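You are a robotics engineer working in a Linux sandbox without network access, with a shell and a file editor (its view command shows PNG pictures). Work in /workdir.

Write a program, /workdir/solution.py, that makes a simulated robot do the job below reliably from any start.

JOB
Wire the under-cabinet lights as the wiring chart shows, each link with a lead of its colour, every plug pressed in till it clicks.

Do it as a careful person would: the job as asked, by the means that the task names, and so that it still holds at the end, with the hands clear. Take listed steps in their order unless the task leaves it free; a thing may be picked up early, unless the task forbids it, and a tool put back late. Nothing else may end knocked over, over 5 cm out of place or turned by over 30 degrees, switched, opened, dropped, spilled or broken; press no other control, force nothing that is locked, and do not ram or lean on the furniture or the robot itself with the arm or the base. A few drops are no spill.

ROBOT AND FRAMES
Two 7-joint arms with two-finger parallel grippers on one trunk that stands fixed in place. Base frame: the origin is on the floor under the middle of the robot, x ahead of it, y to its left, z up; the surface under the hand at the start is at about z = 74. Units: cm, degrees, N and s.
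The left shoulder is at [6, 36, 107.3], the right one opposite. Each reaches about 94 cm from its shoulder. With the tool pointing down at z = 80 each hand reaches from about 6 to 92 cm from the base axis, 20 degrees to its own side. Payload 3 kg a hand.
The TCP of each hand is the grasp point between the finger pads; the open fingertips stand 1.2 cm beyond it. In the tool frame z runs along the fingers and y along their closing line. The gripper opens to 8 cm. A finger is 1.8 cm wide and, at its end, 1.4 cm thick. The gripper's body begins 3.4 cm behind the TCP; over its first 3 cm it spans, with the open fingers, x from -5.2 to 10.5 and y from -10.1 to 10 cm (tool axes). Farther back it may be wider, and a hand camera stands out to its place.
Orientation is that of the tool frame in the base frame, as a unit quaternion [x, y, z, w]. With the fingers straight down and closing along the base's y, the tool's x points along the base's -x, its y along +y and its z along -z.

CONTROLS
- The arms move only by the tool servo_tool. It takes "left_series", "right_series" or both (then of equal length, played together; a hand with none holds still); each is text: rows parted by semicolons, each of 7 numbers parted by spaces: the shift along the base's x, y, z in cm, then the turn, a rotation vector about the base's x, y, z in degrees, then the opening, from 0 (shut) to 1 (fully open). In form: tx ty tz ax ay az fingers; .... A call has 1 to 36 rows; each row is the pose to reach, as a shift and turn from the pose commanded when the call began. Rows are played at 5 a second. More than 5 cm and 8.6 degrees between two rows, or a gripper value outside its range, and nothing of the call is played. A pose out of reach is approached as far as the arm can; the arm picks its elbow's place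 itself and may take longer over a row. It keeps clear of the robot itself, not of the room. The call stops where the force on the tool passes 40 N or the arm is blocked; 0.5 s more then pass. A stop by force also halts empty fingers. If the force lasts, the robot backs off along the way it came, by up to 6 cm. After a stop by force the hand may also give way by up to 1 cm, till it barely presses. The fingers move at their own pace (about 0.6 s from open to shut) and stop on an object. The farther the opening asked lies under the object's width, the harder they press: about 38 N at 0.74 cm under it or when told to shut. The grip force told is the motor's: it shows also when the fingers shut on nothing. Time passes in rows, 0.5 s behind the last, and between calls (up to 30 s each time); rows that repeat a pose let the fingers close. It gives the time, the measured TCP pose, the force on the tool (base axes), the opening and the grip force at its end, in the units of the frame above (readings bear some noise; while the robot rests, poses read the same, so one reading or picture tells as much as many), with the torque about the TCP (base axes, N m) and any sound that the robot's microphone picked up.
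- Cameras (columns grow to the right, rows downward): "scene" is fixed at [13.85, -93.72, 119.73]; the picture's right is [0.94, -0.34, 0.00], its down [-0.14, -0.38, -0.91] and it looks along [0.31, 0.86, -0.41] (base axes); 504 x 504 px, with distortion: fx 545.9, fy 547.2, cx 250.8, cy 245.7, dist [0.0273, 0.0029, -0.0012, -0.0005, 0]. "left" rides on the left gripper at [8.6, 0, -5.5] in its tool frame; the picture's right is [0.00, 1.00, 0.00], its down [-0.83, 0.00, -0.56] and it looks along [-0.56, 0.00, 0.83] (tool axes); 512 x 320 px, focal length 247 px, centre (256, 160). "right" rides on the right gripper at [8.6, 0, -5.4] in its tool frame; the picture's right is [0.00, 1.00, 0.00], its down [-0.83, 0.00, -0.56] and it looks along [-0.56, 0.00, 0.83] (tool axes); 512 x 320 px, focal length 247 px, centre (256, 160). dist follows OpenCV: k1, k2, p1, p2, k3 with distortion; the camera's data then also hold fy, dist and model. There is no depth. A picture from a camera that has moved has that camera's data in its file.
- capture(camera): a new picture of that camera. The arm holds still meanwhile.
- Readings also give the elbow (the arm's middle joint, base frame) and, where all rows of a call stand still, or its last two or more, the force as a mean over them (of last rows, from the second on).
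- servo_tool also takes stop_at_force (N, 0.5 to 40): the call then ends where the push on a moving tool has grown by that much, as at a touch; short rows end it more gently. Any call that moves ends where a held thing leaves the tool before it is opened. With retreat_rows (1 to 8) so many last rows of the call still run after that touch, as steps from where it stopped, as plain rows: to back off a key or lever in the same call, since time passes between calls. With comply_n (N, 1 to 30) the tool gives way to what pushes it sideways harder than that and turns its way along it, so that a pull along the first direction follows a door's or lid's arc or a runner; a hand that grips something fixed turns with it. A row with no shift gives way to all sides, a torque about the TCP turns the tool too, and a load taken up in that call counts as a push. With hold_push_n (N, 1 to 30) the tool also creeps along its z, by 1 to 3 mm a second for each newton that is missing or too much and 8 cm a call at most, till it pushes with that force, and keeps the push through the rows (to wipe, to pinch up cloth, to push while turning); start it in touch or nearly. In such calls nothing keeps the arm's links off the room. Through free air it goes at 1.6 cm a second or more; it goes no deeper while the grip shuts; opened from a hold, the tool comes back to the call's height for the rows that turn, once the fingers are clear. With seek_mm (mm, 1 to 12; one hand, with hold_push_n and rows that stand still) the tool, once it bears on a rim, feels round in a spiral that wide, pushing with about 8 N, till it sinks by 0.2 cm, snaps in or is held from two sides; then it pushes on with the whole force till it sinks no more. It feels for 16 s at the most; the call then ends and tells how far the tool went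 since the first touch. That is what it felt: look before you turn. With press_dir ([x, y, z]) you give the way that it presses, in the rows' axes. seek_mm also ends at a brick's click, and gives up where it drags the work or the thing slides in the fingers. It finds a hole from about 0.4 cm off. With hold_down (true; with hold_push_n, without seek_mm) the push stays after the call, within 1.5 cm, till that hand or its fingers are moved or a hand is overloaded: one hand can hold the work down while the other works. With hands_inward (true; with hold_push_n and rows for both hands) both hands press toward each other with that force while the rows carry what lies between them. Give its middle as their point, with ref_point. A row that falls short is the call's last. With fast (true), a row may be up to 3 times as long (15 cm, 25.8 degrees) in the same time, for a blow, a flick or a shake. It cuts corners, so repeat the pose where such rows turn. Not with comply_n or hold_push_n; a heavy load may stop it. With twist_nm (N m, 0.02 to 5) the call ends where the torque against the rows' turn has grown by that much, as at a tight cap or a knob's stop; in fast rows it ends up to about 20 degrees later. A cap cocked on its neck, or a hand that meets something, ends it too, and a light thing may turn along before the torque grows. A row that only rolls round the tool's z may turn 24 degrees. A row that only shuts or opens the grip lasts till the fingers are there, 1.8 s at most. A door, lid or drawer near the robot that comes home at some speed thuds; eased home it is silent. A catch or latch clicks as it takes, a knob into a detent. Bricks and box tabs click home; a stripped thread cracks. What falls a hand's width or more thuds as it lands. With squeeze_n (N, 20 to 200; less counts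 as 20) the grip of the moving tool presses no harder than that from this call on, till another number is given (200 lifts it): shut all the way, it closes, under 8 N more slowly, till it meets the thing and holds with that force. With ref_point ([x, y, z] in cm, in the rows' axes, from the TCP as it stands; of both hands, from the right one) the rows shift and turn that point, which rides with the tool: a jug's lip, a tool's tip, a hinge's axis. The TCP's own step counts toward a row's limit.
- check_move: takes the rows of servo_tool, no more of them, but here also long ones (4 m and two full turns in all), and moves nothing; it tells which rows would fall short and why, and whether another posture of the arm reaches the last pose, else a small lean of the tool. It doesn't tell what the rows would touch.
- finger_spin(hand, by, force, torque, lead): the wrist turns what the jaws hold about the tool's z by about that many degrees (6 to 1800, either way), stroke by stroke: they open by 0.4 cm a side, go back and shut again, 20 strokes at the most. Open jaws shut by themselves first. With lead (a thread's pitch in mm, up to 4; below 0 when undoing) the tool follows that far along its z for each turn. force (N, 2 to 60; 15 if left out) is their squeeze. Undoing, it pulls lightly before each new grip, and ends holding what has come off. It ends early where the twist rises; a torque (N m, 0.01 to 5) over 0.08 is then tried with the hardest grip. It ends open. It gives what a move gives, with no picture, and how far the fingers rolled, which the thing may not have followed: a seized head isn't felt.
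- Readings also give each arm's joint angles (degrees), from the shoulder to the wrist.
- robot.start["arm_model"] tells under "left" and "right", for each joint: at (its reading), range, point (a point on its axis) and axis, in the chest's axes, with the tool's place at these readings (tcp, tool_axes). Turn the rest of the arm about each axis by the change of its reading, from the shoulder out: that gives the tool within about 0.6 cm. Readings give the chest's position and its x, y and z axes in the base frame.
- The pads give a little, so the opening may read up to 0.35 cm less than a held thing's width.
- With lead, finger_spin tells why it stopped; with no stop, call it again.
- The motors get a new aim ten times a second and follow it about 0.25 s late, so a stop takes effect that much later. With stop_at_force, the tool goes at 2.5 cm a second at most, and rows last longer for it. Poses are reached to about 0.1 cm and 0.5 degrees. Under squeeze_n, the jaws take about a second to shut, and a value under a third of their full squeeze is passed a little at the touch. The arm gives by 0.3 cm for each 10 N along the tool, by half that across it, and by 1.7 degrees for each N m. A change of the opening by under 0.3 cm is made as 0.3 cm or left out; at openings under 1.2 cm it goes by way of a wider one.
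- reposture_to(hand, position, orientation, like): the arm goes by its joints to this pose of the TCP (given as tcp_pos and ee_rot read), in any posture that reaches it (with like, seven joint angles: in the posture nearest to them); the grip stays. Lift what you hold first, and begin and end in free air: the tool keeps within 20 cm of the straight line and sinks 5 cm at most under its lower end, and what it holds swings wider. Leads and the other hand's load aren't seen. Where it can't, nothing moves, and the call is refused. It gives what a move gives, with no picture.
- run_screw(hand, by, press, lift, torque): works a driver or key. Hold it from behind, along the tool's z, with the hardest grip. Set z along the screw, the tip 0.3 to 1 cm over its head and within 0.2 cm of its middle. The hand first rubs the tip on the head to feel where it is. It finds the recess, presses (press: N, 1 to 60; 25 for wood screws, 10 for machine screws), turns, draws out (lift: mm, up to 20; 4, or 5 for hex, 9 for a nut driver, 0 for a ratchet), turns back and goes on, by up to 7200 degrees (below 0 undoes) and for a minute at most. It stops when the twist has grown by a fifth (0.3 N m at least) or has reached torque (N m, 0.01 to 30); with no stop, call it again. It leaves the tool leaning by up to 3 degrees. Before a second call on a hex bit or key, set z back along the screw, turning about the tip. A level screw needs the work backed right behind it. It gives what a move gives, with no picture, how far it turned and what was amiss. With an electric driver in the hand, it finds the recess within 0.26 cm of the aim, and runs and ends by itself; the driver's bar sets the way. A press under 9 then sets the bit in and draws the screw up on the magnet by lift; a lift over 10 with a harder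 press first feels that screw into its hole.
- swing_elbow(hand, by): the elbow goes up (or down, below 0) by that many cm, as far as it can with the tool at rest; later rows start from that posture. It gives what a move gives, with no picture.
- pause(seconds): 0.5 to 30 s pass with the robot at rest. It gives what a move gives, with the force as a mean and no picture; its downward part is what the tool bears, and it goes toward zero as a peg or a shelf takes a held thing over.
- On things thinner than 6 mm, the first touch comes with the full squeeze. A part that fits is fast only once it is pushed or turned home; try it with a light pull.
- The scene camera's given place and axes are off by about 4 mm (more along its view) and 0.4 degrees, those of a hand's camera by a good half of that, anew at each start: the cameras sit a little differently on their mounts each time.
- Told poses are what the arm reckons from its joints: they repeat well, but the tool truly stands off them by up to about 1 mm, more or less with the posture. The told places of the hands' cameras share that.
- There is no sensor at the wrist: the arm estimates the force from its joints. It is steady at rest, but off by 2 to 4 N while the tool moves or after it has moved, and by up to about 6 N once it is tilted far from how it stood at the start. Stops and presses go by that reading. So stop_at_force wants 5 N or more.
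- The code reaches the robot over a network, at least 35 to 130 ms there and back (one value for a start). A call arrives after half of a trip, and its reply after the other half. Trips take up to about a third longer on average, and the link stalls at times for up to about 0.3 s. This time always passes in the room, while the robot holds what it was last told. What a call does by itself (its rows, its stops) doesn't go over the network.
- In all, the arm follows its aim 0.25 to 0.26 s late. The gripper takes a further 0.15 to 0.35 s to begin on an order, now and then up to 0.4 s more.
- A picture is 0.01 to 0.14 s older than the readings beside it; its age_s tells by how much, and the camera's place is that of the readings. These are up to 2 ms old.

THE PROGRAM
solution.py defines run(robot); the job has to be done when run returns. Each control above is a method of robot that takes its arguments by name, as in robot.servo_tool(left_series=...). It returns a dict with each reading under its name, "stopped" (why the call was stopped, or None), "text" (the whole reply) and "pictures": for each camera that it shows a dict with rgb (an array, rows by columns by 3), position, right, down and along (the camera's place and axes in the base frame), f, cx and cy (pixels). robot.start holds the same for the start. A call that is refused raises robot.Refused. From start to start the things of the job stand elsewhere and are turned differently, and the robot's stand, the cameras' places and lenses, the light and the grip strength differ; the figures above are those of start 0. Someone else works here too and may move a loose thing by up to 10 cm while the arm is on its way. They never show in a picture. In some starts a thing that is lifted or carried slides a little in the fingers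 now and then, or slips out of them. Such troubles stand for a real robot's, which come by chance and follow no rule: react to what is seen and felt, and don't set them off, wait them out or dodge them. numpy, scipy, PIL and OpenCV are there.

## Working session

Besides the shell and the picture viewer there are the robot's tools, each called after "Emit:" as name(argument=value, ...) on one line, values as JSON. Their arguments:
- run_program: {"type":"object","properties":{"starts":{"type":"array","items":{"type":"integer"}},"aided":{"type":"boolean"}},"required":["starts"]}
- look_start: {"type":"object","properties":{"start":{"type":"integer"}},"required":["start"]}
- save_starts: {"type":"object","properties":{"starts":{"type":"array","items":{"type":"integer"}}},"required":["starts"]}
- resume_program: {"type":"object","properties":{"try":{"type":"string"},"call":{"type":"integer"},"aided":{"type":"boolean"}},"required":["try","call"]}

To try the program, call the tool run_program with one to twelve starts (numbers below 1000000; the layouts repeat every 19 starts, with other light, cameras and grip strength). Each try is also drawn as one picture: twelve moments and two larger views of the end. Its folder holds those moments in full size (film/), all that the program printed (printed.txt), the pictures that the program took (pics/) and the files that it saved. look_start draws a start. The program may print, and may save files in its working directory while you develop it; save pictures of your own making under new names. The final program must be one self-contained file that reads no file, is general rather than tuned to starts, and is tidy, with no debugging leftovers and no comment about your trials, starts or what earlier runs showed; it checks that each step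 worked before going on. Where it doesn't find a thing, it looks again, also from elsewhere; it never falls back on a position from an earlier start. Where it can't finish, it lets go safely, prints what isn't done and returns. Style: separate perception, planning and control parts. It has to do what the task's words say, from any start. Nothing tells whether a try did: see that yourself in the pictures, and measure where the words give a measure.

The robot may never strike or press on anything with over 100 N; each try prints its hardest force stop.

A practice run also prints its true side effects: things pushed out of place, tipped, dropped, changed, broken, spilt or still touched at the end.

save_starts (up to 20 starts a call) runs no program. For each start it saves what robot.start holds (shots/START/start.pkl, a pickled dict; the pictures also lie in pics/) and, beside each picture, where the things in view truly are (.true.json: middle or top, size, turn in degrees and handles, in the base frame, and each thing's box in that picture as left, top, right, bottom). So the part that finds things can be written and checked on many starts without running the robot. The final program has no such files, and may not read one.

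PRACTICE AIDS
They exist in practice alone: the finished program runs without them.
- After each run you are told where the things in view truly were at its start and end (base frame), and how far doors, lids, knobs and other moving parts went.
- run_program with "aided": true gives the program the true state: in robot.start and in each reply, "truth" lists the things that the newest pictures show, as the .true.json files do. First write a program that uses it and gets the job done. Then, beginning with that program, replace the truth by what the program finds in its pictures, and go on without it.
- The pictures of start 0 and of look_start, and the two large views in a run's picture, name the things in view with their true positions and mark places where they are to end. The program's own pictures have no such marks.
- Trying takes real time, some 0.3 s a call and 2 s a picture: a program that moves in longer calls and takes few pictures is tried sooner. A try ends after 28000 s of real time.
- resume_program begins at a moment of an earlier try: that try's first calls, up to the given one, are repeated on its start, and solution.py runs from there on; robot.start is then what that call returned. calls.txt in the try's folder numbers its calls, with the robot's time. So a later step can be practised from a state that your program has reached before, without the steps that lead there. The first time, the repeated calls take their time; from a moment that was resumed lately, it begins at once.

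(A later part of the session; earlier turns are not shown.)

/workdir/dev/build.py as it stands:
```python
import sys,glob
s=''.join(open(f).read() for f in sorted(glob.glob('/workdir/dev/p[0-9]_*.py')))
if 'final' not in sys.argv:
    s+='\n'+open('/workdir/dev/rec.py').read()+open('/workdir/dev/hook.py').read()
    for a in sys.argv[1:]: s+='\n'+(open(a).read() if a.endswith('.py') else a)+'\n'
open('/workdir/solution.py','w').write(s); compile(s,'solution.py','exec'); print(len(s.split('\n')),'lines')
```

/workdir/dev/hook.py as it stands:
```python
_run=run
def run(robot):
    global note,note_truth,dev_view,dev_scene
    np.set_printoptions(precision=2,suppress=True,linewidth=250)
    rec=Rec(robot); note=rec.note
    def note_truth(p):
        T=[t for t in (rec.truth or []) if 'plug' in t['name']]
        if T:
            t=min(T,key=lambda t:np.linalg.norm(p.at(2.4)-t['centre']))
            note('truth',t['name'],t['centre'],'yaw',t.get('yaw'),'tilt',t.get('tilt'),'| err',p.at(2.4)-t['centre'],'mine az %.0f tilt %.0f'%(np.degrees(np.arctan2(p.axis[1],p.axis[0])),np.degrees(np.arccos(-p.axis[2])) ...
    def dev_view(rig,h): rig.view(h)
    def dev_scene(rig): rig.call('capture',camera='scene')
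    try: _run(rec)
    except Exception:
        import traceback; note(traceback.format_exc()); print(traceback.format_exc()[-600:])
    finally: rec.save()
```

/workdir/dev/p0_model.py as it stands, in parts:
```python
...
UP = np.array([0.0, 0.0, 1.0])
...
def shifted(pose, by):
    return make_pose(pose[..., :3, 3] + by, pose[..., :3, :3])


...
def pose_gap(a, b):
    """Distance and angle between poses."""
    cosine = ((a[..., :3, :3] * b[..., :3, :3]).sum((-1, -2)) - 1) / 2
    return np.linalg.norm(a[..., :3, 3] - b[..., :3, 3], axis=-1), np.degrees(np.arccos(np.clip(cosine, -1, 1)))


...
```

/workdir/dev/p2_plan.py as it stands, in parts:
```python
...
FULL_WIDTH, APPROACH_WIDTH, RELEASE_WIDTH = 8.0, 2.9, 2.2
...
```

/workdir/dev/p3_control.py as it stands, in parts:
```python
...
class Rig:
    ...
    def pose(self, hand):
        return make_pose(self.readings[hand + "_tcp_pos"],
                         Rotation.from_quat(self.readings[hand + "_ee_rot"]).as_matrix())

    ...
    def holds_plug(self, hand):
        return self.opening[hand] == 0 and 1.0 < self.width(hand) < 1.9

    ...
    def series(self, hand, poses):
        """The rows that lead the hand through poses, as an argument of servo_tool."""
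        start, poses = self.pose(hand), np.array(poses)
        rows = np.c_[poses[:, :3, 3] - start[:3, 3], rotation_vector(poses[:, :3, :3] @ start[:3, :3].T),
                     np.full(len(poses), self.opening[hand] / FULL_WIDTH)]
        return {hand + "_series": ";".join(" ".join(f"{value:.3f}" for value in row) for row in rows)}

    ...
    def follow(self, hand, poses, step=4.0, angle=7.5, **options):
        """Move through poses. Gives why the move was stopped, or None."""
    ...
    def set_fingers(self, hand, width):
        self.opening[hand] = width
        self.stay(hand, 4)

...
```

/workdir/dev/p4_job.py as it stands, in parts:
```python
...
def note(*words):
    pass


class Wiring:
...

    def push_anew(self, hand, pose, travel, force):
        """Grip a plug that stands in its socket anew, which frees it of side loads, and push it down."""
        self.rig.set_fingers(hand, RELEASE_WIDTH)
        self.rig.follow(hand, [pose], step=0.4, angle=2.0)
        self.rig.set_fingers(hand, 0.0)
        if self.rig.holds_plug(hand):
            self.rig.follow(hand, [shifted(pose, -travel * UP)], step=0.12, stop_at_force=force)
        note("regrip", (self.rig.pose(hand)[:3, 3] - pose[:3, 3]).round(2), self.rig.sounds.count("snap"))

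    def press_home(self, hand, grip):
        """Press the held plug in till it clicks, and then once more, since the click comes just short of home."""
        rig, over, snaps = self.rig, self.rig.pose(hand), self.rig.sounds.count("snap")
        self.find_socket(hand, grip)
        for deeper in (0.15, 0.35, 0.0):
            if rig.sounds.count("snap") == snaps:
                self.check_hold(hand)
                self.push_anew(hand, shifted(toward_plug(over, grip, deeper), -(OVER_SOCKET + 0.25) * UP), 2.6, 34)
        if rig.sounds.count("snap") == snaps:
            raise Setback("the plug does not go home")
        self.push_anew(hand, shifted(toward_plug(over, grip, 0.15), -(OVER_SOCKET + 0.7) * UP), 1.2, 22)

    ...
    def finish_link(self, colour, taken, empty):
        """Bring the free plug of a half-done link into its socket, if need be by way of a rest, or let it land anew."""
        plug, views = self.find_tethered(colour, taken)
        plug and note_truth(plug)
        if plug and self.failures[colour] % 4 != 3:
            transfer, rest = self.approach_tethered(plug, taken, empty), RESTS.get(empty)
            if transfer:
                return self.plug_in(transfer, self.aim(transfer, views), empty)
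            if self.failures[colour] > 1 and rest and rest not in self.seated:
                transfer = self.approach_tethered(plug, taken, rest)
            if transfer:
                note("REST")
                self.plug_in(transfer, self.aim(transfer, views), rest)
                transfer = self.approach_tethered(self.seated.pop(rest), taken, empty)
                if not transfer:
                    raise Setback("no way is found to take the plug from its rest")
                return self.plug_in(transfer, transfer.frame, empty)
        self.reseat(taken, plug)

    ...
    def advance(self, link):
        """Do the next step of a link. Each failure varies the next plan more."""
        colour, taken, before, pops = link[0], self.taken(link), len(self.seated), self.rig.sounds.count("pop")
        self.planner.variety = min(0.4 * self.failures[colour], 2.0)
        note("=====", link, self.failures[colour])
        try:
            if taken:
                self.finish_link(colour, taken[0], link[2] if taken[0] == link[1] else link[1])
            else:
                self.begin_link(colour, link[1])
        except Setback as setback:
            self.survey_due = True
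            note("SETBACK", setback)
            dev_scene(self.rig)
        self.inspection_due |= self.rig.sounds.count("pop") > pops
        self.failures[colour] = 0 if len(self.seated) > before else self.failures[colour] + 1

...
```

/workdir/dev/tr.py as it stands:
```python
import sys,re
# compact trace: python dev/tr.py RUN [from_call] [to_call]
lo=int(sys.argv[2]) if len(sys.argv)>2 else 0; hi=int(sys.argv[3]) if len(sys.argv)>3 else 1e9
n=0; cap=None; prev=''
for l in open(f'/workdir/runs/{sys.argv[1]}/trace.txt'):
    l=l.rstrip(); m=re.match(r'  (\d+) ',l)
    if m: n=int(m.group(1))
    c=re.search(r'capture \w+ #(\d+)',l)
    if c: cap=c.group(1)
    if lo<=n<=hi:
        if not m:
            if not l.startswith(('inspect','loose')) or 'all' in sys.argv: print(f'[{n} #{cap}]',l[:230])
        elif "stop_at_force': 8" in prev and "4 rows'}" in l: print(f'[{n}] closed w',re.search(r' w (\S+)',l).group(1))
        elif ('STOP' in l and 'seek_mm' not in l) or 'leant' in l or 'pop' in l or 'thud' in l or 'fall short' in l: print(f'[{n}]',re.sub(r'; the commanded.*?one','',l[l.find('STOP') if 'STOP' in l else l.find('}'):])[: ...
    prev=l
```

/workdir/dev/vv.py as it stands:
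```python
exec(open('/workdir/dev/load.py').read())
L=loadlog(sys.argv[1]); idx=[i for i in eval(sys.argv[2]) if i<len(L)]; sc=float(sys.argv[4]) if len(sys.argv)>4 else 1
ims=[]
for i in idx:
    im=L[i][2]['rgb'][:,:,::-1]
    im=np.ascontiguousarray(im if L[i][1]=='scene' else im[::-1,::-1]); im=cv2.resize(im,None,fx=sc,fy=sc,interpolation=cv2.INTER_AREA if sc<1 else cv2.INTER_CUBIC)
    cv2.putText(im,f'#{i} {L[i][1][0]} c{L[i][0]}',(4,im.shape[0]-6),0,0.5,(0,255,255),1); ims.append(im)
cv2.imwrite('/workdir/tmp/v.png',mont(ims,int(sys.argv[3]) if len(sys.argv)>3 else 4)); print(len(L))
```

```bash
cd /workdir && python dev/tr.py 036_start142 | cut -c1-200 | grep -v "hover\|free\|====" | tail -42
```

```text
[204] closed w 1.2
[209 #50] seek 0.0 [-0.06 -0.18 -2.59] turned 1.1 w 1.2 True True
[213] STOP stopped in row 9 (left hand): the force on the tool changed by as much as was asked; the commanded pose now lies on the row's line, as far along as the tool got
[213 #50] regrip [ 0.07  0.01 -0.  ] 5
[232 #54] transfer right 1.61 slant 50 offset 0.93 droll 180 grasp z [ 0.31 -0.35 -0.88] end z [ 0.75 -0.13 -0.64] 61 goal y [-0.17 -0.98  0.  ]
[237] closed w 1.23
[241 #56] seek 0.0 [-0.08  0.02 -2.6 ] turned 2.0 w 1.23 True True
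[245] STOP stopped in row 9 (right hand): the force on the tool changed by as much as was asked; the commanded pose now lies on the row's line, as far along as the tool got
[245 #56] regrip [-0.02  0.01 -0.04] 6
[251 #56] transfer right 4.46 slant -58 offset -0.93 droll 0 grasp z [ 0.51 -0.14 -0.85] end z [ 0.65 -0.55 -0.53] 35 goal y [-0.64 -0.77  0.  ]
[256] closed w 1.2
[261 #58] seek 0.0 [ 0.06  0.03 -2.55] turned 2.3 w 1.2 True True
[265] STOP stopped in row 10 (right hand): the force on the tool changed by as much as was asked; the commanded pose now lies on the row's line, as far along as the tool got
[265 #58] regrip [ 0.07  0.01 -0.03] 7
[283 #62] transfer right 1.5 slant 42 offset 0.93 droll 90 grasp z [ 0.11  0.4  -0.91] end z [ 0.67  0.   -0.74] 56 goal y [-1.  0.  0.]
[288] closed w 1.23
[292 #64] seek 0.0 [ 0.13 -0.04 -2.69] turned 0.7 w 1.23 True True
[296] STOP stopped in row 10 (right hand): the force on the tool changed by as much as was asked; the commanded pose now lies on the row's line, as far along as the tool got
[296 #64] regrip [-0.02  0.02 -0.02] 8
[303 #64] transfer left 3.95 slant 55 offset 0.93 droll 0 grasp z [ 0.55 -0.17 -0.82] end z [ 0.41  0.71 -0.57] 8 goal y [-0.87  0.5   0.  ]
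[308] closed w 1.23
[312 #66] seek 0.0 [-0.07  0.04 -2.96] turned 1.6 w 1.23 True True
[316] STOP stopped in row 8 (left hand): the force on the tool changed by as much as was asked; the commanded pose now lies on the row's line, as far along as the tool got
[316 #66] regrip [-0.01  0.07 -0.04] 9
[334 #70] transfer left 3.55 slant 42 offset 0.93 droll 180 grasp z [ 0.13 -0.46 -0.88] end z [ 0.63 -0.23 -0.74] 6 goal y [-0.34 -0.94  0.  ]
[339] closed w 1.23
[343 #72] seek 0.0 [ 0.06  0.22 -2.22] turned 2.3 w 1.23 True False
[347] STOP stopped in row 16 (left hand): the force on the tool changed by as much as was asked; the commanded pose now lies on the row's line, as far along as the tool got hea
[347 #72] regrip [-0.    0.1  -0.48] 10
[351] STOP stopped in row 10 (left hand): the force on the tool changed by as much as was asked; the commanded pose now lies on the row's line, as far along as the tool got
[351 #72] regrip [ 0.03  0.02 -0.02] 10
[357 #72] transfer left 2.2 slant 40 offset 0.93 droll 180 grasp z [ 0.77  0.02 -0.64] end z [ 0.32 -0.56 -0.77] 57 goal y [-0.87 -0.5   0.  ]
[362] closed w 1.23
[367 #74] seek 0.0 [-0.03  0.16 -2.47] turned 2.7 w 1.23 True False
[371] STOP stopped in row 22 (left hand): the force on the tool changed by as much as was asked; the commanded pose now lies on the row's line, as far along as the tool got hea
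[371 #74] regrip [ 0.11 -0.01 -0.42] 11
[375 #74] regrip [ 0.01  0.04 -0.01] 11
[394 #78] transfer right 2.25 slant 42 offset 0.93 droll 180 grasp z [ 0.06  0.38 -0.92] end z [ 0.51  0.43 -0.74] 18 goal y [ 0.64 -0.77  0.  ]
[399] closed w 1.23
[403 #80] seek 0.0 [ 0.18 -0.09 -2.65] turned 1.9 w 1.23 True True
[407] STOP stopped in row 9 (right hand): the force on the tool changed by as much as was asked; the commanded pose now lies on the row's line, as far along as the tool got
[407 #80] regrip [ 0.06 -0.08  0.05] 12
```

```bash
cd /workdir && for x in "132 74 85" "136 126 136" "138 270 279"; do set -- $x; awk -v a=$2 -v b=$3 '$1+0>=a && $1+0<=b' runs/036_start$1/trace.txt | sed 's/servo_tool//; s/q \[.*\] STOP/STOP/; s/q \[[^]]*\]//' | cut -c1-420; echo; done
```

```text
  74  {'left_series': '30 rows'} t=158/221 [75.89, -5.93, 82.74] w 1.2 F [-0.9, -0.1, 2.8]  
  75 capture left #17
  76  {'left_series': '3 rows', 'hold_push_n': 25, 'seek_mm': 6, 'press_dir': [0, 0, -1]} t=176/266 [75.77, -5.87, 80.14] w 1.2 F [-10.2, 5.7, 13.6]   the left tool went since the first touch: [-0.13, 0.03, -0.41]
  77  {'left_series': '4 rows'} t=179/271 [75.76, -5.87, 80.14] w 2.21 F [-1.9, -0.9, 3.3]  
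  78  {'left_series': '2 rows'} t=180/274 [76.24, -6.14, 80.19] w 2.21 F [-1.7, -0.5, -0.4]  
  79  {'left_series': '4 rows'} t=182/277 [76.31, -5.89, 80.16] w 1.26 F [-3.1, 2.2, 1.3]  
  80  {'left_series': '18 rows', 'stop_at_force': 34} t=186/287 [76.23, -5.89, 79.61] w 1.26 F [-5.4, 8.4, 25.3]   heard: snap
  81  {'left_series': '4 rows'} t=189/293 [76.23, -5.88, 79.61] w 2.25 F [-2.7, -0.3, 1.7]  
  82  {'left_series': '2 rows'} t=190/295 [76.12, -6.02, 79.31] w 2.25 F [-1.3, -0.2, 2.6] STOP stopped in row 2 (left hand): the force on the tool passed its limit at 40 N (the readings are from after the stop); the commanded pose is now the measured one
  83  {'left_series': '4 rows'} t=192/299 [76.13, -5.87, 79.33] w 1.24 F [-3.4, 1.8, 2.3]  
  84  {'left_series': '3 rows', 'stop_at_force': 22} t=193/303 [76.14, -5.89, 79.33] w 1.24 F [-3.7, 4.8, 6.8]  
  85  {'left_series': '4 rows'} t=195/307 [76.13, -5.88, 79.33] w 2.25 F [-2.5, -0.4, 1.3]  

  126 capture left #25
  127  {'left_series': '3 rows', 'hold_push_n': 25, 'seek_mm': 6, 'press_dir': [0, 0, -1]} t=294/452 [75.73, 8.11, 80.15] w 1.22 F [1.3, -1.1, 2.3] STOP stopped in row 3 (left hand): it sank and bears again, or is held from two sides; the commanded pose is now the measured one the left tool went since the first touch: [-0.22, 0.01, -0.5]
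  128  {'left_series': '4 rows'} t=296/457 [75.74, 8.11, 80.17] w 2.23 F [1.7, -1.6, 2.5]  
  129  {'left_series': '2 rows'} t=297/459 [76.07, 8.07, 80.68] w 2.23 F [0.2, -1.1, 1.0]  
  130  {'left_series': '4 rows'} t=298/465 [76.06, 8.07, 80.68] w 1.25 F [0.0, -1.2, 1.1]  
  131  {'left_series': '22 rows', 'stop_at_force': 34} t=303/480 [76.11, 8.1, 79.94] w 1.25 F [-5.9, 2.3, 33.2]   heard: snap
  132  {'left_series': '4 rows'} t=306/487 [76.1, 8.11, 79.94] w 2.23 F [0.1, -2.1, 2.7]  
  133  {'left_series': '1 rows'} t=307/490 [76.0, 8.11, 79.34] w 2.23 F [-1.1, -0.5, 5.4] STOP stopped in row 1 (left hand): the force on the tool passed its limit at 40 N (the readings are from after the stop); the commanded pose is now the measured one
  134  {'left_series': '4 rows'} t=308/495 [76.01, 8.13, 79.34] w 1.25 F [0.1, 0.1, 3.2]  
  135  {'left_series': '3 rows', 'stop_at_force': 22} t=310/499 [75.99, 8.13, 79.34] w 1.25 F [-3.7, 2.1, 9.4]  
  136  {'left_series': '4 rows'} t=312/505 [76.0, 8.14, 79.35] w 2.26 F [0.5, -0.6, 3.7]  

  270  {'right_series': '3 rows', 'hold_push_n': 25, 'seek_mm': 6, 'press_dir': [0, 0, -1]} t=673/979 [58.33, 22.43, 81.28] w 1.24 F [1.3, 3.8, -0.5] STOP stopped in row 3 (right hand): it sank and bears again, or is held from two sides; the commanded pose is now the measured one the right tool went since the first touch: [-0.08, -0.16, -0.42]
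  271  {'right_series': '4 rows'} t=674/981 [58.33, 22.43, 81.28] w 2.24 F [0.3, 2.2, 0.1]  
  272  {'right_series': '2 rows'} t=675/981 [58.58, 22.57, 81.68] w 2.24 F [-0.5, 1.1, -0.3]  
  273  {'right_series': '4 rows'} t=677/984 [58.55, 22.6, 81.73] w 1.24 F [-1.9, 2.8, 0.5]  
  274  {'right_series': '22 rows', 'stop_at_force': 34} t=682/992 [58.54, 22.79, 81.16] w 1.26 F [-10.0, 0.1, 31.0]   heard: snap
  275  {'right_series': '4 rows'} t=685/995 [58.53, 22.8, 81.14] w 2.24 F [-0.9, 1.3, 0.3]  
  276  {'right_series': '1 rows'} t=686/996 [58.61, 22.52, 80.36] w 2.24 F [0.1, 0.1, 1.7] STOP stopped in row 1 (right hand): the force on the tool passed its limit at 40 N (the readings are from after the stop); the commanded pose is now the measured one
  277  {'right_series': '4 rows'} t=688/998 [58.43, 22.62, 80.37] w 1.24 F [-2.2, 2.2, 0.8]  
  278  {'right_series': '3 rows', 'stop_at_force': 22} t=689/999 [58.44, 22.61, 80.37] w 1.24 F [-6.1, -0.3, 5.7]  
  279  {'right_series': '4 rows'} t=691/1002 [58.43, 22.62, 80.37] w 2.24 F [0.2, 1.3, -0.4]  
```

```bash
cd /workdir && python - <<'EOF'
p='dev/p4_job.py'; s=open(p).read()
old=s[s.index('    def push_anew(self'):s.index('    def press_home(self')]
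new='''    def push_anew(self, hand, pose, force):
        """Grip a plug that stands in its socket anew, which frees it of side loads, and push it down with a force."""
        rig = self.rig
        rig.set_fingers(hand, RELEASE_WIDTH)
        rig.follow(hand, [pose], step=0.2, angle=1.0, stop_at_force=12)
        if pose_gap(rig.pose(hand), pose)[0] > 0.25:
            rig.follow(hand, [pose], step=0.2, angle=1.0, stop_at_force=12)
        rig.set_fingers(hand, 0.0)
        if rig.holds_plug(hand):
            rig.follow(hand, [shifted(pose, -3.4 * UP)], step=0.12, stop_at_force=force)
        note("regrip", (self.rig.pose(hand)[:3, 3] - pose[:3, 3]).round(2), self.rig.sounds.count("snap"))

'''
s=s.replace(old,new).replace("* UP), 2.6, 34)","* UP), 34)").replace("* UP), 1.2, 22)","* UP), 22)")
open(p,'w').write(s)
EOF
python dev/tr.py 036_start143 | grep -B4 -A6 SETBACK | cut -c1-220; awk '$1+0>=365 && $1+0<=376' runs/036_start142/trace.txt | sed 's/servo_tool//; s/q \[.*\] STOP/STOP/; s/q \[[^]]*\]//' | cut -c1-220; python dev/vv.py 036_start142 "[81,82,83,84,85,86]" 3 1.0
```

```text
[189 #33] regrip [-0.01  0.01 -0.05] 6
[193 #33] ===== ('black', 'driver OUT', 'dimmer IN') 0
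[196 #33] transfer right 3.81 slant 46 offset 0.93 droll 0 grasp z [ 0.6   0.34 -0.72] end z [ 0.36  0.62 -0.69] 39 goal y [-0.87  0.5   0.  ]
[198 #34] hover [0.02 0.01 0.  ] [-0.  0.  0.] -0.0 -0.0 1.0
[198 #34] SETBACK the plug is no longer where it was
[199 #35] ===== ('black', 'driver OUT', 'dimmer IN') 1
[218 #39] transfer left 5.81 slant 40 offset 0.93 droll 180 grasp z [-0.21  0.74 -0.64] end z [ 0.32 -0.56 -0.77] 76 goal y [-0.87 -0.5   0.  ]
[220 #40] hover [-0.01 -0.01  0.  ] [-0.01 -0.    0.  ] 0.99 0.99 1.0
[223] closed w 1.24
[227 #41] seek 0.0 [-0.03  0.02 -2.84] turned 1.6 w 1.24 True True
[231] STOP stopped in row 10 (left hand): the force on the tool changed by as much as was asked; the commanded pose now lies on the row's line, as far along as the tool got
  365  {'left_series': '5 rows'} t=823/1077 [53.35, -22.47, 82.71] w 1.23 F [-1.8, -0.8, -1.9]  
  366 capture left #74
  367  {'left_series': '3 rows', 'hold_push_n': 25, 'seek_mm': 6, 'press_dir': [0, 0, -1]} t=831/1093 [53.32, -22.31, 80.24] w 1.23 F [-0.9, -0.2, -1.2] STOP stopped in row 3 (left hand): it sank and bears again, or is h
  368  {'left_series': '4 rows'} t=832/1094 [53.33, -22.32, 80.28] w 2.22 F [-0.8, -0.9, -2.1]  
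  369  {'left_series': '2 rows'} t=834/1095 [53.4, -22.61, 80.68] w 2.22 F [-0.3, -0.1, -1.9]  
  370  {'left_series': '4 rows'} t=835/1097 [53.43, -22.59, 80.69] w 1.23 F [0.0, 0.3, -1.7]  
  371  {'left_series': '22 rows', 'stop_at_force': 34} t=840/1105 [53.54, -22.61, 80.24] w 1.23 F [3.9, -2.5, -1.9] STOP stopped in row 22 (left hand): the force on the tool changed by as much as was asked; the commanded
  372  {'left_series': '4 rows'} t=842/1107 [53.54, -22.62, 80.24] w 2.22 F [-0.7, -0.2, -1.9]  
  373  {'left_series': '1 rows'} t=843/1108 [53.34, -22.59, 80.18] w 2.22 F [-1.6, 0.0, -1.6]  
  374  {'left_series': '4 rows'} t=845/1110 [53.45, -22.58, 80.22] w 1.23 F [0.7, 1.1, -0.6]  
  375  {'left_series': '11 rows', 'stop_at_force': 22} t=848/1114 [53.44, -22.56, 80.2] w 1.23 F [-4.8, 6.9, 18.2]  
  376  {'left_series': '4 rows'} t=850/1116 [53.44, -22.55, 80.2] w 2.22 F [-1.9, 0.0, -1.6]  
87
```

View /workdir/tmp/v.png

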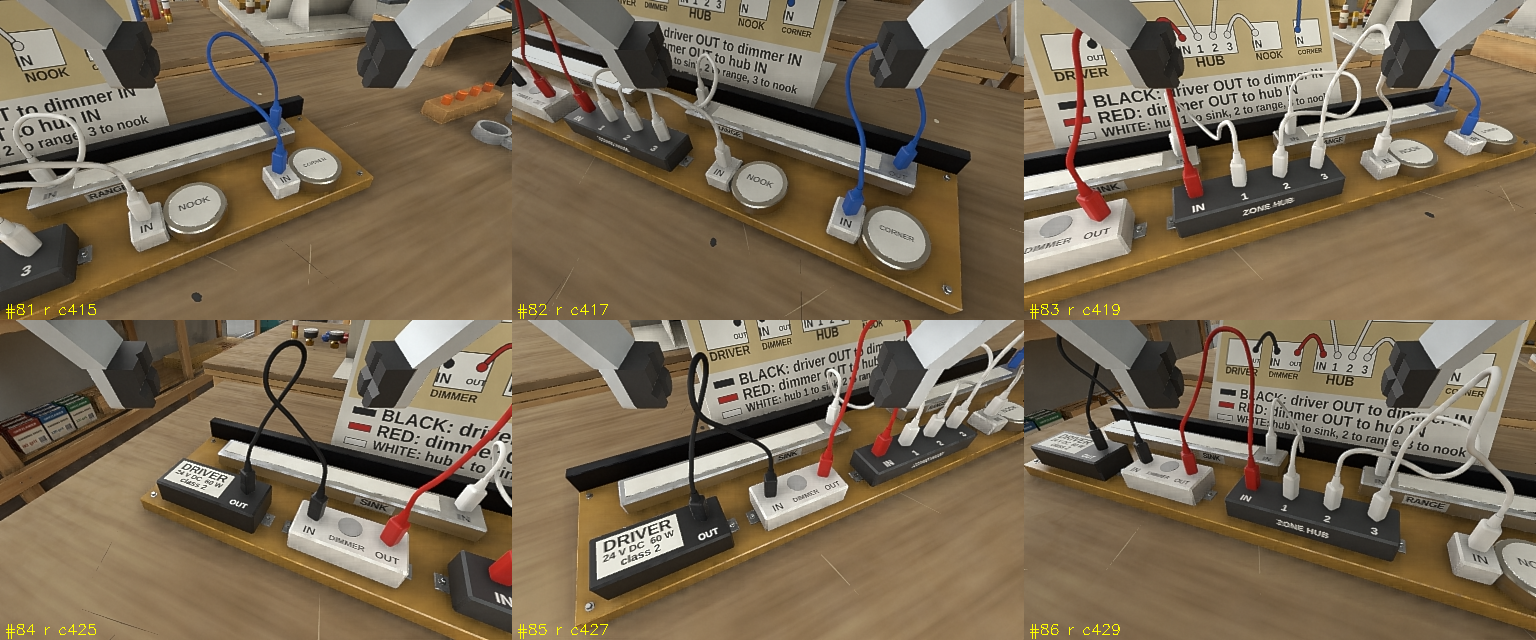

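```bash
cd /workdir && cat dev/p1_percept.py
```

```text
# ======================================================================================================
# Perception
# ======================================================================================================

def ramp(values, low, high):
    return np.clip((values - low) / (high - low), 0.0, 1.0)


WOOD = np.array([0.19, 0.28])       # the table's redness and yellowness in neutral light


class View:
    """A picture of a hand's camera. `mount` corrects the camera's place (cm) and axes (degrees)."""

    def __init__(self, picture, hand, tool_pose, width, mount):
        self.hand, self.mount, self.tool_pose, self.width = hand, mount, tool_pose, width
        self.told_origin = np.array(picture["position"], float)
        self.told_axes = np.array([picture["right"], picture["down"], picture["along"]], float).T
        self.focal, self.centre = picture["f"], np.array([picture["cx"], picture["cy"]])
        self.rgb = np.asarray(picture["rgb"])
        self.shape = self.rgb.shape[:2]
        self.free = ~self.cover([to_outer(tool_pose, box_corners(*box)) for box in finger_boxes(width)], 11)
        self.features = self._features()
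        self.maps = {}

    def _features(self):
        """Brightness, redness and yellowness as logarithms, each less that of the wooden table."""
        log = np.log(cv2.GaussianBlur(self.rgb.astype(np.float32), (0, 0), 0.6) + 10)
        features = np.dstack([log.mean(2), log[..., 0] - log[..., 1], log[..., 1] - log[..., 2]])
        samples = features[self.free][::7]
        wood = np.r_[np.median(samples[:, 0]), WOOD]
        for reach in (0.12, 0.07, 0.05):
            near = samples[np.linalg.norm(samples[:, 1:] - wood[1:], axis=1) < reach]
            wood = np.median(near, axis=0) if len(near) > 200 else wood
        return (features - wood).astype(np.float32)

    def camera(self, mount=None):
        mount = self.mount if mount is None else mount
        axes = self.told_axes @ Rotation.from_rotvec(mount[3:], degrees=True).as_matrix()
        return self.told_origin + self.told_axes @ mount[:3], axes

    def project(self, points, camera=None):
        """Pixel indices (column, row) of points, and their depths."""
        origin, axes = camera or self.camera()
        local = (np.asarray(points) - origin) @ axes
        depth = np.maximum(local[..., 2], 0.5)
        return self.centre - 0.5 + self.focal * local[..., :2] / depth[..., None], depth

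    def cover(self, solids, margin):
        """The pixels that convex solids, given by their corners, cover."""
        mask = np.zeros(self.shape, np.uint8)
        for corners in solids:
            pixels, depth = self.project(corners)
            if depth.max() > 0.5:
                cv2.fillConvexPoly(mask, cv2.convexHull(np.round(pixels).astype(np.int32)), 1)
        return cv2.dilate(mask, np.ones((margin, margin), np.uint8)) > 0

    def sample(self, image, points, usable=None):
        """Values of an image at points, and whether each could be seen."""
        pixels, _ = self.project(points)
        column, row = np.round(pixels[..., 0]).astype(int), np.round(pixels[..., 1]).astype(int)
        inside = (column >= 0) & (column < self.shape[1]) & (row >= 0) & (row < self.shape[0])
        column, row = np.where(inside, column, 0), np.where(inside, row, 0)
        return image[row, column], inside & (self.free if usable is None else usable)[row, column]

    def colour_map(self, colour, board):
        """How much each pixel looks like a lead of this colour, and the pixels where that tells something."""
        if colour not in self.maps:
            light, red, yellow = np.moveaxis(self.features, 2, 0)
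            grey = -self.features[..., 1:] @ WOOD / (WOOD @ WOOD)
            neutral = ramp(-grey, -2.2, -1.7) * ramp(-red, -0.1, 0.0)
            likeness = {
                "red": ramp(red, 0.15, 0.55) * ramp(-yellow, -0.25, -0.05),
                "blue": ramp(grey, 1.15, 2.7),
                "white": ramp(grey, 0.25, 0.75) * neutral * ramp(light, -0.25, 0.1),
                "black": neutral * np.maximum(ramp(grey, 0.2, 0.7) * ramp(-light, -0.2, 0.1), ramp(-light, 0.6, 1.0)),
            }[colour]
            alike = {"white": ("light", "mixed"), "black": ("dark", "mixed")}.get(colour, ())
            solids = [to_outer(board.pose, box_corners((box[0], box[2], PLATE[4]), (box[1], box[3], box[4])))
                      for box, shade in DEVICES if shade in alike]
            self.maps[colour] = likeness.astype(np.float32), self.free & ~self.cover(solids, 5)
        return self.maps[colour]


# ---------------------------------------------------------------------------------------- the board

def board_pattern():
    """Points of the board with the weights that their brightness and yellowness get in a match."""
    points, weights = [], []
    for (x0, x1, y0, y1, top), shade in DEVICES[:-1]:
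        if shade != "mixed":
            for x, y in itertools.product((x0 + 0.7, x1 - 0.7), np.linspace(y0 + 0.6, y1 - 0.6, 6)):
                points.append((x, y, top))
                weights.append((1.0 if shade == "light" else -2.5, -1.0))
    for y in np.linspace(-39, 39, 30):
        points += [(0.4, y, PLATE[4]), (8.7, y, PLATE[4]), (-1.2, y, 0.0)]
        weights += [(0.0, 2.0), (0.0, 1.0), (0.0, -1.0)]
    for x, y in itertools.product((2.0, 4.0), (23.6, 10.0, -11.3, -25.1, 39.0, -38.5)):
        points.append((x, y, PLATE[4]))
        weights.append((0.0, 3.0))
    return np.array(points), np.array(weights)


def find_board(views):
    """The board's rough pose, by matching its pattern of light, dark and orange parts; None if not seen."""
    cell, pad = 0.4, 115
    points, weights = board_pattern()
    xs, ys = np.arange(30, 85, cell), np.arange(-40, 40, cell)
    wide = np.meshgrid(xs[0] + cell * np.arange(-pad, len(xs) + pad),
                       ys[0] + cell * np.arange(-pad, len(ys) + pad), indexing="ij")
    layers = {}
    for height in np.unique(points[:, 2]):
        grid = np.dstack([*wide, np.full_like(wide[0], TABLE_Z + height)])
        total, count = 0.0, 0.0
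        for view in views:
            values, seen = view.sample(view.features[..., ::2], grid)
            total, count = total + np.clip(values, -0.6, 0.6) * seen[..., None], count + seen[..., None]
        layers[height] = total / np.maximum(count, 1)
    best = (0.0, None)
    for yaw in np.arange(-20, 20.1, 0.8):
        match = np.zeros((len(xs), len(ys)))
        cells = pad + np.round(points @ turn("z", yaw).T / cell).astype(int)
        for (i, j, _), height, weight in zip(cells, points[:, 2], weights):
            match += layers[height][i:i + len(xs), j:j + len(ys)] @ weight
        i, j = np.unravel_index(match.argmax(), match.shape)
        best = max(best, (match[i, j], (xs[i], ys[j], TABLE_Z, yaw)), key=lambda item: item[0])
    return Board(*best[1]) if best[0] > 0.12 * np.abs(weights).sum() else None


HOLE_CELL = 0.05
HOLE_GRID = np.dstack([*np.mgrid[-70:71, -70:71] * HOLE_CELL, np.zeros((141, 141))])


def hole_map(view, guess):
    """How much each point of a level grid around a guessed socket looks like its dark hole; None if not in view."""
    pixels, depth = view.project(guess + HOLE_GRID)
    if depth[70, 70] > 42 or not view.sample(view.free, guess + HOLE_GRID[55:86:5, 55:86:5])[1].all():
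        return None
    pixels = pixels.astype(np.float32)
    patch = cv2.remap(np.exp(view.features[..., 0]), pixels[..., 0], pixels[..., 1], cv2.INTER_CUBIC,
                      borderMode=cv2.BORDER_REPLICATE)
    surround = cv2.morphologyEx(patch, cv2.MORPH_CLOSE, cv2.getStructuringElement(cv2.MORPH_ELLIPSE, (25, 25)))
    return cv2.GaussianBlur(1 - patch / surround, (0, 0), 3.0)


def find_hole(view, guess, reach):
    """The pixel of a socket's hole near a guessed point, or None."""
    dark, distance = hole_map(view, guess), np.linalg.norm(HOLE_GRID, axis=2)
    if dark is None:
        return None
    peak = np.unravel_index(np.where(distance < reach, dark, -1).argmax(), dark.shape)
    if dark[peak] < 0.2 or distance[peak] > reach - 2 * HOLE_CELL:
        return None
    mass = np.maximum(dark - 0.6 * dark[peak], 0) * (np.linalg.norm(HOLE_GRID - HOLE_GRID[peak], axis=2) < 0.5)
    return view.project(guess + np.tensordot(mass, HOLE_GRID, 2) / mass.sum())[0]


def align_board(board, views):
    """The pose near a rough one at which all sockets together best meet dark holes; print beside them does not."""
    maps = {name: [hole_map(view, board.socket(name)) for view in views] for name in PLAIN_SOCKETS}
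    maps = {name: cv2.GaussianBlur(np.mean([dark for dark in darks if dark is not None] or [HOLE_GRID[..., 2]], axis=0),
                                   (0, 0), 2.0) for name, darks in maps.items()}
    best = (-1.0, board)
    for yaw in np.arange(-3.5, 3.6, 0.25):
        turned = Board(*board.place + [0, 0, 0, yaw])
        match = sum(ndimage.shift(dark, (board.socket(name) - turned.socket(name))[:2] / HOLE_CELL, order=0)
                    for name, dark in maps.items())
        peak = np.unravel_index(match.argmax(), match.shape)
        best = max(best, (match[peak], Board(*turned.place + np.r_[HOLE_GRID[peak], 0])), key=lambda item: item[0])
    return best[1]


def refine_board(board, views, mounts):
    """Fit the board's pose and the cameras' mounts to the holes seen. None, where they do not bear the fit out."""
    spread = np.array([5, 5, 0.03, 5] + 2 * [0.15, 0.15, 0.15, 0.2, 0.2, 0.2])
    prior = np.r_[board.place[:2], TABLE_Z, board.place[3], np.zeros(12)]
    for mount in mounts.values():
        mount[:] = 0.0
    board = align_board(board, views)
    for reach in (0.8, 0.6):
        holes = [(view, name, find_hole(view, board.socket(name), reach)) for view in views for name in PLAIN_SOCKETS]
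        holes = [hole for hole in holes if hole[2] is not None]
        if len(holes) < 8:
            return None

        def misfit(values):
            trial, mount = Board(*values[:4]), dict(zip(HANDS, values[4:].reshape(2, 6)))
            return np.array([view.project(trial.socket(name), view.camera(mount[view.hand]))[0] - pixel
                             for view, name, pixel in holes]) / 0.8

        fit = least_squares(lambda values: np.r_[misfit(values).ravel(), (values - prior) / spread],
                            np.r_[board.place, mounts["left"], mounts["right"]], loss="soft_l1", x_scale=spread)
        board = Board(*fit.x[:4])
        mounts["left"][:], mounts["right"][:] = fit.x[4:].reshape(2, 6)
    agreeing = [name for (_, name, _), error in zip(holes, misfit(fit.x)) if np.linalg.norm(error) < 2.5]
    in_view = sum(hole_map(view, board.socket(name)) is not None for view in views for name in PLAIN_SOCKETS)
    note("board", board.place, len(agreeing), in_view, mounts)
    return board if len(set(agreeing)) >= 6 and len(agreeing) > 0.7 * in_view else None


# ---------------------------------------------------------------------------------------- the plugs

# Probes around a plug's outline: (back from the tip, sideways), in groups with a weight each.
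PROBES = (
    (0.75, [(back, side) for back in (1.4, 2.3, 3.2) for side in (-0.4, 0.0, 0.4)]),
    (0.25, [(back, 0.0) for back in (4.0, 4.5, 5.0, 5.5)]),
    (-0.45, [(back, side) for back in (1.5, 2.3, 3.1) for side in (-1.2, 1.2)]),
    (-0.30, [(0.3, -0.6), (0.3, 0.6), (-0.5, 0.0), (-0.9, 0.0)]),
    (-0.25, [(back, side) for back in (4.6, 5.2) for side in (-0.75, 0.75)]),
)


def plug_scores(views, board, colour, centres, axes):
    """How well plugs at these poses agree with the pictures, up to 1, and from how many views they are seen."""
    total, count = 0.0, 0.0
    for view in views:
        likeness, usable = view.colour_map(colour, board)
        sideways = unit(np.cross(axes, centres - view.camera()[0]))
        score, share = 0.0, None
        for weight, probes in PROBES:
            back, side = np.array(probes).T[..., None]
            points = centres[..., None, :] + (BODY_MIDDLE - back) * axes[..., None, :] + side * sideways[..., None, :]
            values, seen = view.sample(likeness, points, usable)
            score = score + weight * ((values * seen).sum(-1) + 0.02) / (seen.sum(-1) + 0.06)
            share = seen.mean(-1) ** 2 if share is None else share
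        total, count = total + score * share, count + share
    return total / np.maximum(count, 0.8), count


def ring(radius, back):
    angles = np.arange(8) * np.pi / 4
    return np.c_[radius * np.cos(angles), radius * np.sin(angles), np.full(8, -back)]


# A plug's parts in its own frame: the corners of a convex core, and how far the part stands out around it.
BODY_PART = (box_corners((-0.45, -0.45, -BODY_END + 0.2), (0.45, 0.45, -PIN_END - 0.2)), BODY_HALF - 0.45)
RELIEF_PART = (np.r_[ring(0.42, BODY_END), ring(0.27, RELIEF_END)], 0.0)
PIN_PART = (np.array([(0.0, 0.0, -0.25), (0.0, 0.0, -PIN_END)]), 0.3)


def outline_distance(view, camera, pixels, frame, part):
    """Signed distance (pixels) from the outline of a plug's part."""
    corners, depth = view.project(to_outer(frame, part[0]), camera)
    corners = corners[cv2.convexHull(corners.astype(np.float32), returnPoints=False)[:, 0]]
    edges, offsets = np.roll(corners, -1, axis=0) - corners, pixels[:, None] - corners
    share = np.clip((offsets * edges).sum(-1) / np.maximum((edges ** 2).sum(-1), 1e-9), 0, 1)
    distance = np.sqrt(((offsets - share[..., None] * edges) ** 2).sum(-1).min(1))
    inside = (edges[:, 0] * offsets[..., 1] - edges[:, 1] * offsets[..., 0] > 0).all(1)
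    return np.where(inside, -distance, distance) - part[1] * view.focal / depth.mean()


def coloured_distance(view, camera, pixels, frame):
    return np.minimum(*(outline_distance(view, camera, pixels, frame, part) for part in (BODY_PART, RELIEF_PART)))


def outline_patch(view, board, colour, frame, band):
    """The telling pixels within a band (cm) of a plug's outline, with their likeness to its colour."""
    likeness, usable = view.colour_map(colour, board)
    (middle, end), depth = view.project(to_outer(frame, [(0, 0, -BODY_MIDDLE), (0, 0, -RELIEF_END + 0.3)]))
    scale, camera = view.focal / depth[0], view.camera()
    span = np.arange(-int(3.2 * scale), int(3.2 * scale) + 1, 1 + int(scale // 18))
    pixels = np.dstack(np.meshgrid(span + int(middle[0]), span + int(middle[1]))).reshape(-1, 2)
    pixels = pixels[((pixels >= 0) & (pixels < view.shape[::-1])).all(1)]
    distance = coloured_distance(view, camera, pixels, frame)
    on_pin = (outline_distance(view, camera, pixels, frame, PIN_PART) < 0.1 * scale) & (distance > -0.1 * scale)
    on_cord = (pixels - end) @ (end - middle) > 0
    pixels = pixels[(np.abs(distance) < band * scale) & ~on_pin & ~on_cord & usable[pixels[:, 1], pixels[:, 0]]]
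    return view, camera, pixels, likeness[pixels[:, 1], pixels[:, 0]]


def refine_plug(views, board, plug, lying):
    """Fit a plug's outline to the pictures; a lying plug is kept flat on the table."""
    if lying:
        plug = plug.with_pose(np.r_[plug.centre[:2], board.place[2] + BODY_HALF], unit(plug.axis * [1, 1, 0]), 0.0)
    free = np.array([1, 1, not lying, not lying, 1, not lying])
    spread = np.array([1.5, 1.5, 1.5, 0.6, 0.6, 2.0, 0.15])

    def moved(values):
        moves = values[:6] * free
        axis = unit(plug.axis + moves[3:5] @ np.array(across(plug.axis)))
        return plug.with_pose(plug.centre + moves[:3], axis, np.degrees(moves[5]))

    def misfit(values):
        frame = moved(values).frame()
        return np.concatenate([values / spread] + [
            0.5 - 0.5 * np.tanh((coloured_distance(view, camera, pixels, frame) - values[6]) / softness) - likeness
            for view, camera, pixels, likeness in patches])

    for band, softness in ((0.8, 2.5), (0.5, 1.5), (0.35, 1.2)):
        patches = [outline_patch(view, board, plug.colour, plug.frame(), band) for view in views]
        patches = [patch for patch in patches if len(patch[2]) > 30]
        if not patches:
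            return Plug(plug.colour, plug.centre, plug.axis, score=0.0)
        starts = [np.array([0, 0, 0, 0, 0, roll, 0]) + 1e-3 for roll in np.radians([0, -15, 15, -30, 30, 45])]
        start = min(starts, key=lambda values: (misfit(values) ** 2).sum())
        plug = moved(least_squares(misfit, start, x_scale=0.1 * spread, max_nfev=10, ftol=1e-3).x)
    plug.score = float(plug_scores(views, board, plug.colour, plug.centre, plug.axis)[0])
    return plug


def sphere_directions(count):
    k = np.arange(count) + 0.5
    height, angle = 1 - 2 * k / count, k * np.pi * (3 - np.sqrt(5))
    return np.c_[np.sqrt(1 - height ** 2)[:, None] * np.c_[np.cos(angle), np.sin(angle)], height]


def find_plugs(views, board, colour, low, high, lying):
    """The plugs of a colour within a box, best first. With `lying`, only those flat on the table."""
    cell = 0.3
    heights = [board.place[2] + BODY_HALF] if lying else np.arange(low[2], high[2], cell)
    grid = np.stack(np.meshgrid(np.arange(low[0], high[0], cell), np.arange(low[1], high[1], cell), heights,
                                indexing="ij"), -1).astype(np.float32)
    total, count = 0.0, 0.0
    for view in views:
        likeness, usable = view.colour_map(colour, board)
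        scale = view.focal / np.linalg.norm(view.camera()[0] - (np.add(low, high) / 2))
        blobs = cv2.GaussianBlur(likeness, (0, 0), 0.36 * scale) - 0.6 * cv2.GaussianBlur(likeness, (0, 0), 1.5 * scale)
        values, seen = view.sample(blobs, grid, usable)
        total, count = total + values * seen, count + seen
    least_views = 1 if lying else 2
    thickness = total / np.maximum(count, 1) * (count >= least_views) + 0.01 * count
    peaks = (thickness == ndimage.maximum_filter(thickness, 5)) & (thickness > 0.4)
    if lying:
        angles = np.radians(np.arange(0, 360, 10))
        axes = np.c_[np.cos(angles), np.sin(angles), np.zeros_like(angles)]
    else:
        axes = sphere_directions(300)
    guesses = []
    for peak in grid[peaks][np.argsort(-thickness[peaks])[:60]]:
        centres = peak + np.multiply.outer([-0.8, -0.4, 0.0, 0.4, 0.8], axes)
        scores, _ = plug_scores(views, board, colour, centres, np.broadcast_to(axes, centres.shape))
        i, j = np.unravel_index(scores.argmax(), scores.shape)
        guesses.append(Plug(colour, centres[i, j], axes[j], score=scores[i, j]))
    plugs, random = [], np.random.default_rng(0)
    level = np.array([1, 1, not lying])
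    for plug in sorted(guesses, key=lambda plug: -plug.score)[:24]:
        for spread in (0.3, 0.15):
            centres = plug.centre + np.r_[[np.zeros(3)], random.normal(0, spread, (200, 3)) * level]
            axes = unit(plug.axis + np.r_[[np.zeros(3)], random.normal(0, 0.4 * spread, (200, 3)) * level])
            scores, seen_from = plug_scores(views, board, colour, centres, axes)
            best = np.argsort(-scores)[:6]
            plug = Plug(colour, centres[best].mean(0), unit(axes[best].mean(0)), score=scores[best].mean())
        if plug.score > 0.55 and seen_from[best[0]] > least_views - 0.6:
            plugs.append(plug)
    return distinct(plugs)


def distinct(plugs):
    """The plugs, best first, without those that take up the room of a better one."""
    kept = []
    for plug in sorted(plugs, key=lambda plug: -plug.score):
        if all(np.linalg.norm(plug.centre - other.at([1.5, 2.3, 3.3, 4.5]), axis=1).min() > 1.1 for other in kept):
            kept.append(plug)
    return kept


def trace_cord(views, board, plug):
    """Points 1 cm apart along the cord that leaves a plug: the smooth run that best agrees with the pictures."""
    maps = [(view, *view.colour_map(plug.colour, board)) for view in views]
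    maps = [(view, cv2.GaussianBlur(likeness, (0, 0), 1.3) - 0.7 * cv2.GaussianBlur(likeness, (0, 0), 9.0), usable)
            for view, likeness, usable in maps]
    bends = np.concatenate([np.zeros((1, 2)), ring(0.15, 0)[:, :2], ring(0.32, 0)[:, :2], ring(0.55, 0)[:, :2]])
    runs, headings, scores = plug.at([RELIEF_END])[None], -plug.axis[None], np.zeros(1)
    for _ in range(20):
        headings = unit(headings[:, None] + bends @ np.stack(across(headings), 1)).reshape(-1, 3)
        runs = np.repeat(runs, len(bends), axis=0)
        headings[:, 2] = np.maximum(headings[:, 2], board.place[2] + CORD_RADIUS - runs[:, -1, 2])
        headings = unit(headings)
        points = runs[:, -1] + headings
        values, seen = np.array([view.sample(ridges, points, usable) for view, ridges, usable in maps]).swapaxes(0, 1)
        scores = ((scores[:, None] - 0.5 * (bends ** 2).sum(1)).ravel() - 0.01 * (points[:, 2] - board.place[2])
                  + (values * seen).sum(0) / (seen.sum(0) + 0.5))
        order = np.argsort(-scores)[:6000]
        _, firsts = np.unique(np.round(np.c_[points, headings][order] / 0.3), axis=0, return_index=True)
        kept = order[np.sort(firsts)[:600]]
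        runs, headings, scores = np.concatenate([runs, points[:, None]], 1)[kept], headings[kept], scores[kept]
    return runs[0]


def is_missing(views, board, plug):
    """Whether the pictures show that a plug is not at its place."""
    values = []
    for view in views:
        likeness, usable = view.colour_map(plug.colour, board)
        sideways = unit(np.cross(plug.axis, plug.centre - view.camera()[0]))
        points = plug.at(np.arange(1.6, RELIEF_END, 0.3))[:, None] + np.multiply.outer([-0.25, 0.0, 0.25], sideways)
        samples, seen = view.sample(likeness, points, usable)
        values += list(samples.max(1)[seen.all(1)])
    return len(values) >= 5 and np.mean(values) < 0.55


def credit(plug):
    """How far a plug that was found is to be believed; high in the air it is more likely a bend of a cord."""
    return plug.score - 0.02 * (plug.centre[2] - TABLE_Z)


def hangs_on(views, board, plug, seated):
    """Whether a plug belongs to a seated one: its cord rises toward that one, or is seen to run there."""
    top = seated.at(RELIEF_END)
    return (plug.axis[2] < -0.2 and np.linalg.norm(plug.at(RELIEF_END + 8) - top) < 15
            or plug.score > 0.8 and np.linalg.norm(trace_cord(views, board, plug) - top, axis=1).min() < 5.5)


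def oddness(one, other):
    """How unlike the two ends of a lead at rest, side by side and parallel, two plugs are."""
    return (abs(one.gap(other) - PLUG_SPACING) + abs((other.centre - one.centre) @ one.axis)
            + 4 * np.linalg.norm(other.axis - one.axis))


def pair_up(plugs):
    """The pairs of plugs that look like the two ends of one lead."""
    pairs = [pair for pair in itertools.combinations(plugs, 2) if pair[0].colour == pair[1].colour]
    leads = []
    for pair in sorted(pairs, key=lambda pair: oddness(*pair) - 6 * (pair[0].score + pair[1].score)):
        if oddness(*pair) < 6 and not any(plug in lead for lead in leads for plug in pair):
            leads.append(pair)
    return leads
```

```bash
cd /workdir && grep -l Traceback runs/*/trace.txt | tail; python - <<'EOF'
p='dev/p4_job.py'; s=open(p).read()
s=s.replace('''            note("SETBACK", setback)
''','''            print(f"The {colour} link needs another try: {setback}.")
            note("SETBACK", setback)
''')
s=s.replace("        plug and note_truth(plug)\n","        note_truth(plug) if plug else None\n")
open(p,'w').write(s)
open('dev/build.py','w').write('''import sys,glob,re
s=''.join(open(f).read() for f in sorted(glob.glob('/workdir/dev/p[0-9]_*.py')))
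if 'final' in sys.argv:
    s=s.replace('def note(*words):\\n    pass\\n\\n\\n','')
    s=re.sub(r'(?m)^ +(note|note_truth|dev_view|dev_scene)\\(.*\\n','',s)
else:
    s+='\\n'+open('/workdir/dev/rec.py').read()+open('/workdir/dev/hook.py').read()
    for a in sys.argv[1:]: s+='\\n'+(open(a).read() if a.endswith('.py') else a)+'\\n'
open('/workdir/solution.py','w').write(s); compile(s,'solution.py','exec'); print(len(s.split('\\n')),'lines')
''')
EOF
python dev/build.py final; grep -n "note\b\|note(\|dev_\|truth\|open(" solution.py; awk 'length>120' solution.py | wc -l; awk 'length>125 {print FILENAME": "FNR": "length}' solution.py
python - <<'EOF'
import ast,collections
src=open('/workdir/solution.py').read(); t=ast.parse(src)
uses=collections.Counter()
for n in ast.walk(t):
    if isinstance(n,ast.Name) and isinstance(n.ctx,ast.Load): uses[n.id]+=1
    if isinstance(n,ast.Attribute) and isinstance(n.ctx,ast.Load): uses[n.attr]+=1
for n in ast.walk(t):
    if isinstance(n,(ast.FunctionDef,ast.ClassDef)) and not uses[n.name] and not n.name.startswith('__'): print('unused def',n.name)
    if isinstance(n,ast.Attribute) and isinstance(n.ctx,ast.Store) and not uses[n.attr]: print('unused attr',n.attr)
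    if isinstance(n,ast.Name) and isinstance(n.ctx,ast.Store) and not uses[n.id] and n.id!='_': print('unused name',n.id,n.lineno)
    if isinstance(n,ast.FunctionDef):
        loads={m.id for m in ast.walk(n) if isinstance(m,ast.Name) and isinstance(m.ctx,ast.Load)}
        for m in ast.walk(n):
            if isinstance(m,ast.Name) and isinstance(m.ctx,ast.Store) and m.id not in loads and m.id!='_': print('unused local',n.name,m.id)
            if isinstance(m,ast.arg) and m.arg not in loads and m.arg!='self': print('unused arg',n.name,m.arg)
EOF
cat dev/load.py
```

```text
runs/008_start0/trace.txt
runs/012_start36/trace.txt
1690 lines
1333:        """Find the board, fit it to its sockets with both hands' cameras, and note the leads before it."""
15
solution.py: 1051: 128
solution.py: 1392: 126
solution.py: 1598: 127
unused def run
import sys,glob,pickle,json,numpy as np,cv2,time
np.set_printoptions(precision=2,suppress=True,linewidth=200)
for f in sorted(glob.glob('/workdir/dev/p[0-9]_*.py')): exec(compile(open(f).read(),f,'exec'))
def oldview(e,mounts):
    tag,h,p,st=e
    T=make_pose(st[h+'_tcp_pos'],Rotation.from_quat(st[h+'_ee_rot']).as_matrix())
    return View(p,h,T,st[h+'_gripper_width'],mounts[h])
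def mont(ims, cols):
    h=max(i.shape[0] for i in ims); w=max(i.shape[1] for i in ims)
    M=np.zeros(((len(ims)+cols-1)//cols*h,cols*w,3),np.uint8)
    for k,i in enumerate(ims): M[(k//cols)*h:(k//cols)*h+i.shape[0],(k%cols)*w:(k%cols)*w+i.shape[1]]=i
    return M
def draw(v,plugs=(),board=None,txt='',sc=1,base=None):
    im=np.ascontiguousarray((v.rgb if base is None else base)[:,:,::-1]).copy()
    if sc!=1: im=cv2.resize(im,None,fx=sc,fy=sc,interpolation=cv2.INTER_CUBIC)
    P=lambda X: tuple(int(round(c)) for c in (v.project(X)[0]+.5)*sc-.5)
    if board is not None:
        for n in SOCKETS: cv2.circle(im,P(board.socket(n)),1,(0,255,0),-1)
    for p in plugs:
        cv2.line(im,P(p.at(0)),P(p.at(4.8)),(0,200,0),1); cv2.circle(im,P(p.at(0)),2,(255,0,255),-1)
        cv2.circle(im,P(p.at(1)),1,(0,255,255),-1);cv2.circle(im,P(p.at(3.6)),1,(0,255,255),-1)
    im=np.ascontiguousarray(im[::-1,::-1]); cv2.putText(im,txt,(5,im.shape[0]-8),0,0.5,(0,255,255),1); return im
def loadlog(run):
    L=pickle.load(open(f'/workdir/runs/{run}/log.pkl','rb'))
    for e in L:
        if isinstance(e[2]['rgb'],bytes): e[2]['rgb']=cv2.imdecode(np.frombuffer(e[2]['rgb'],'u1'),1)
    return L
```

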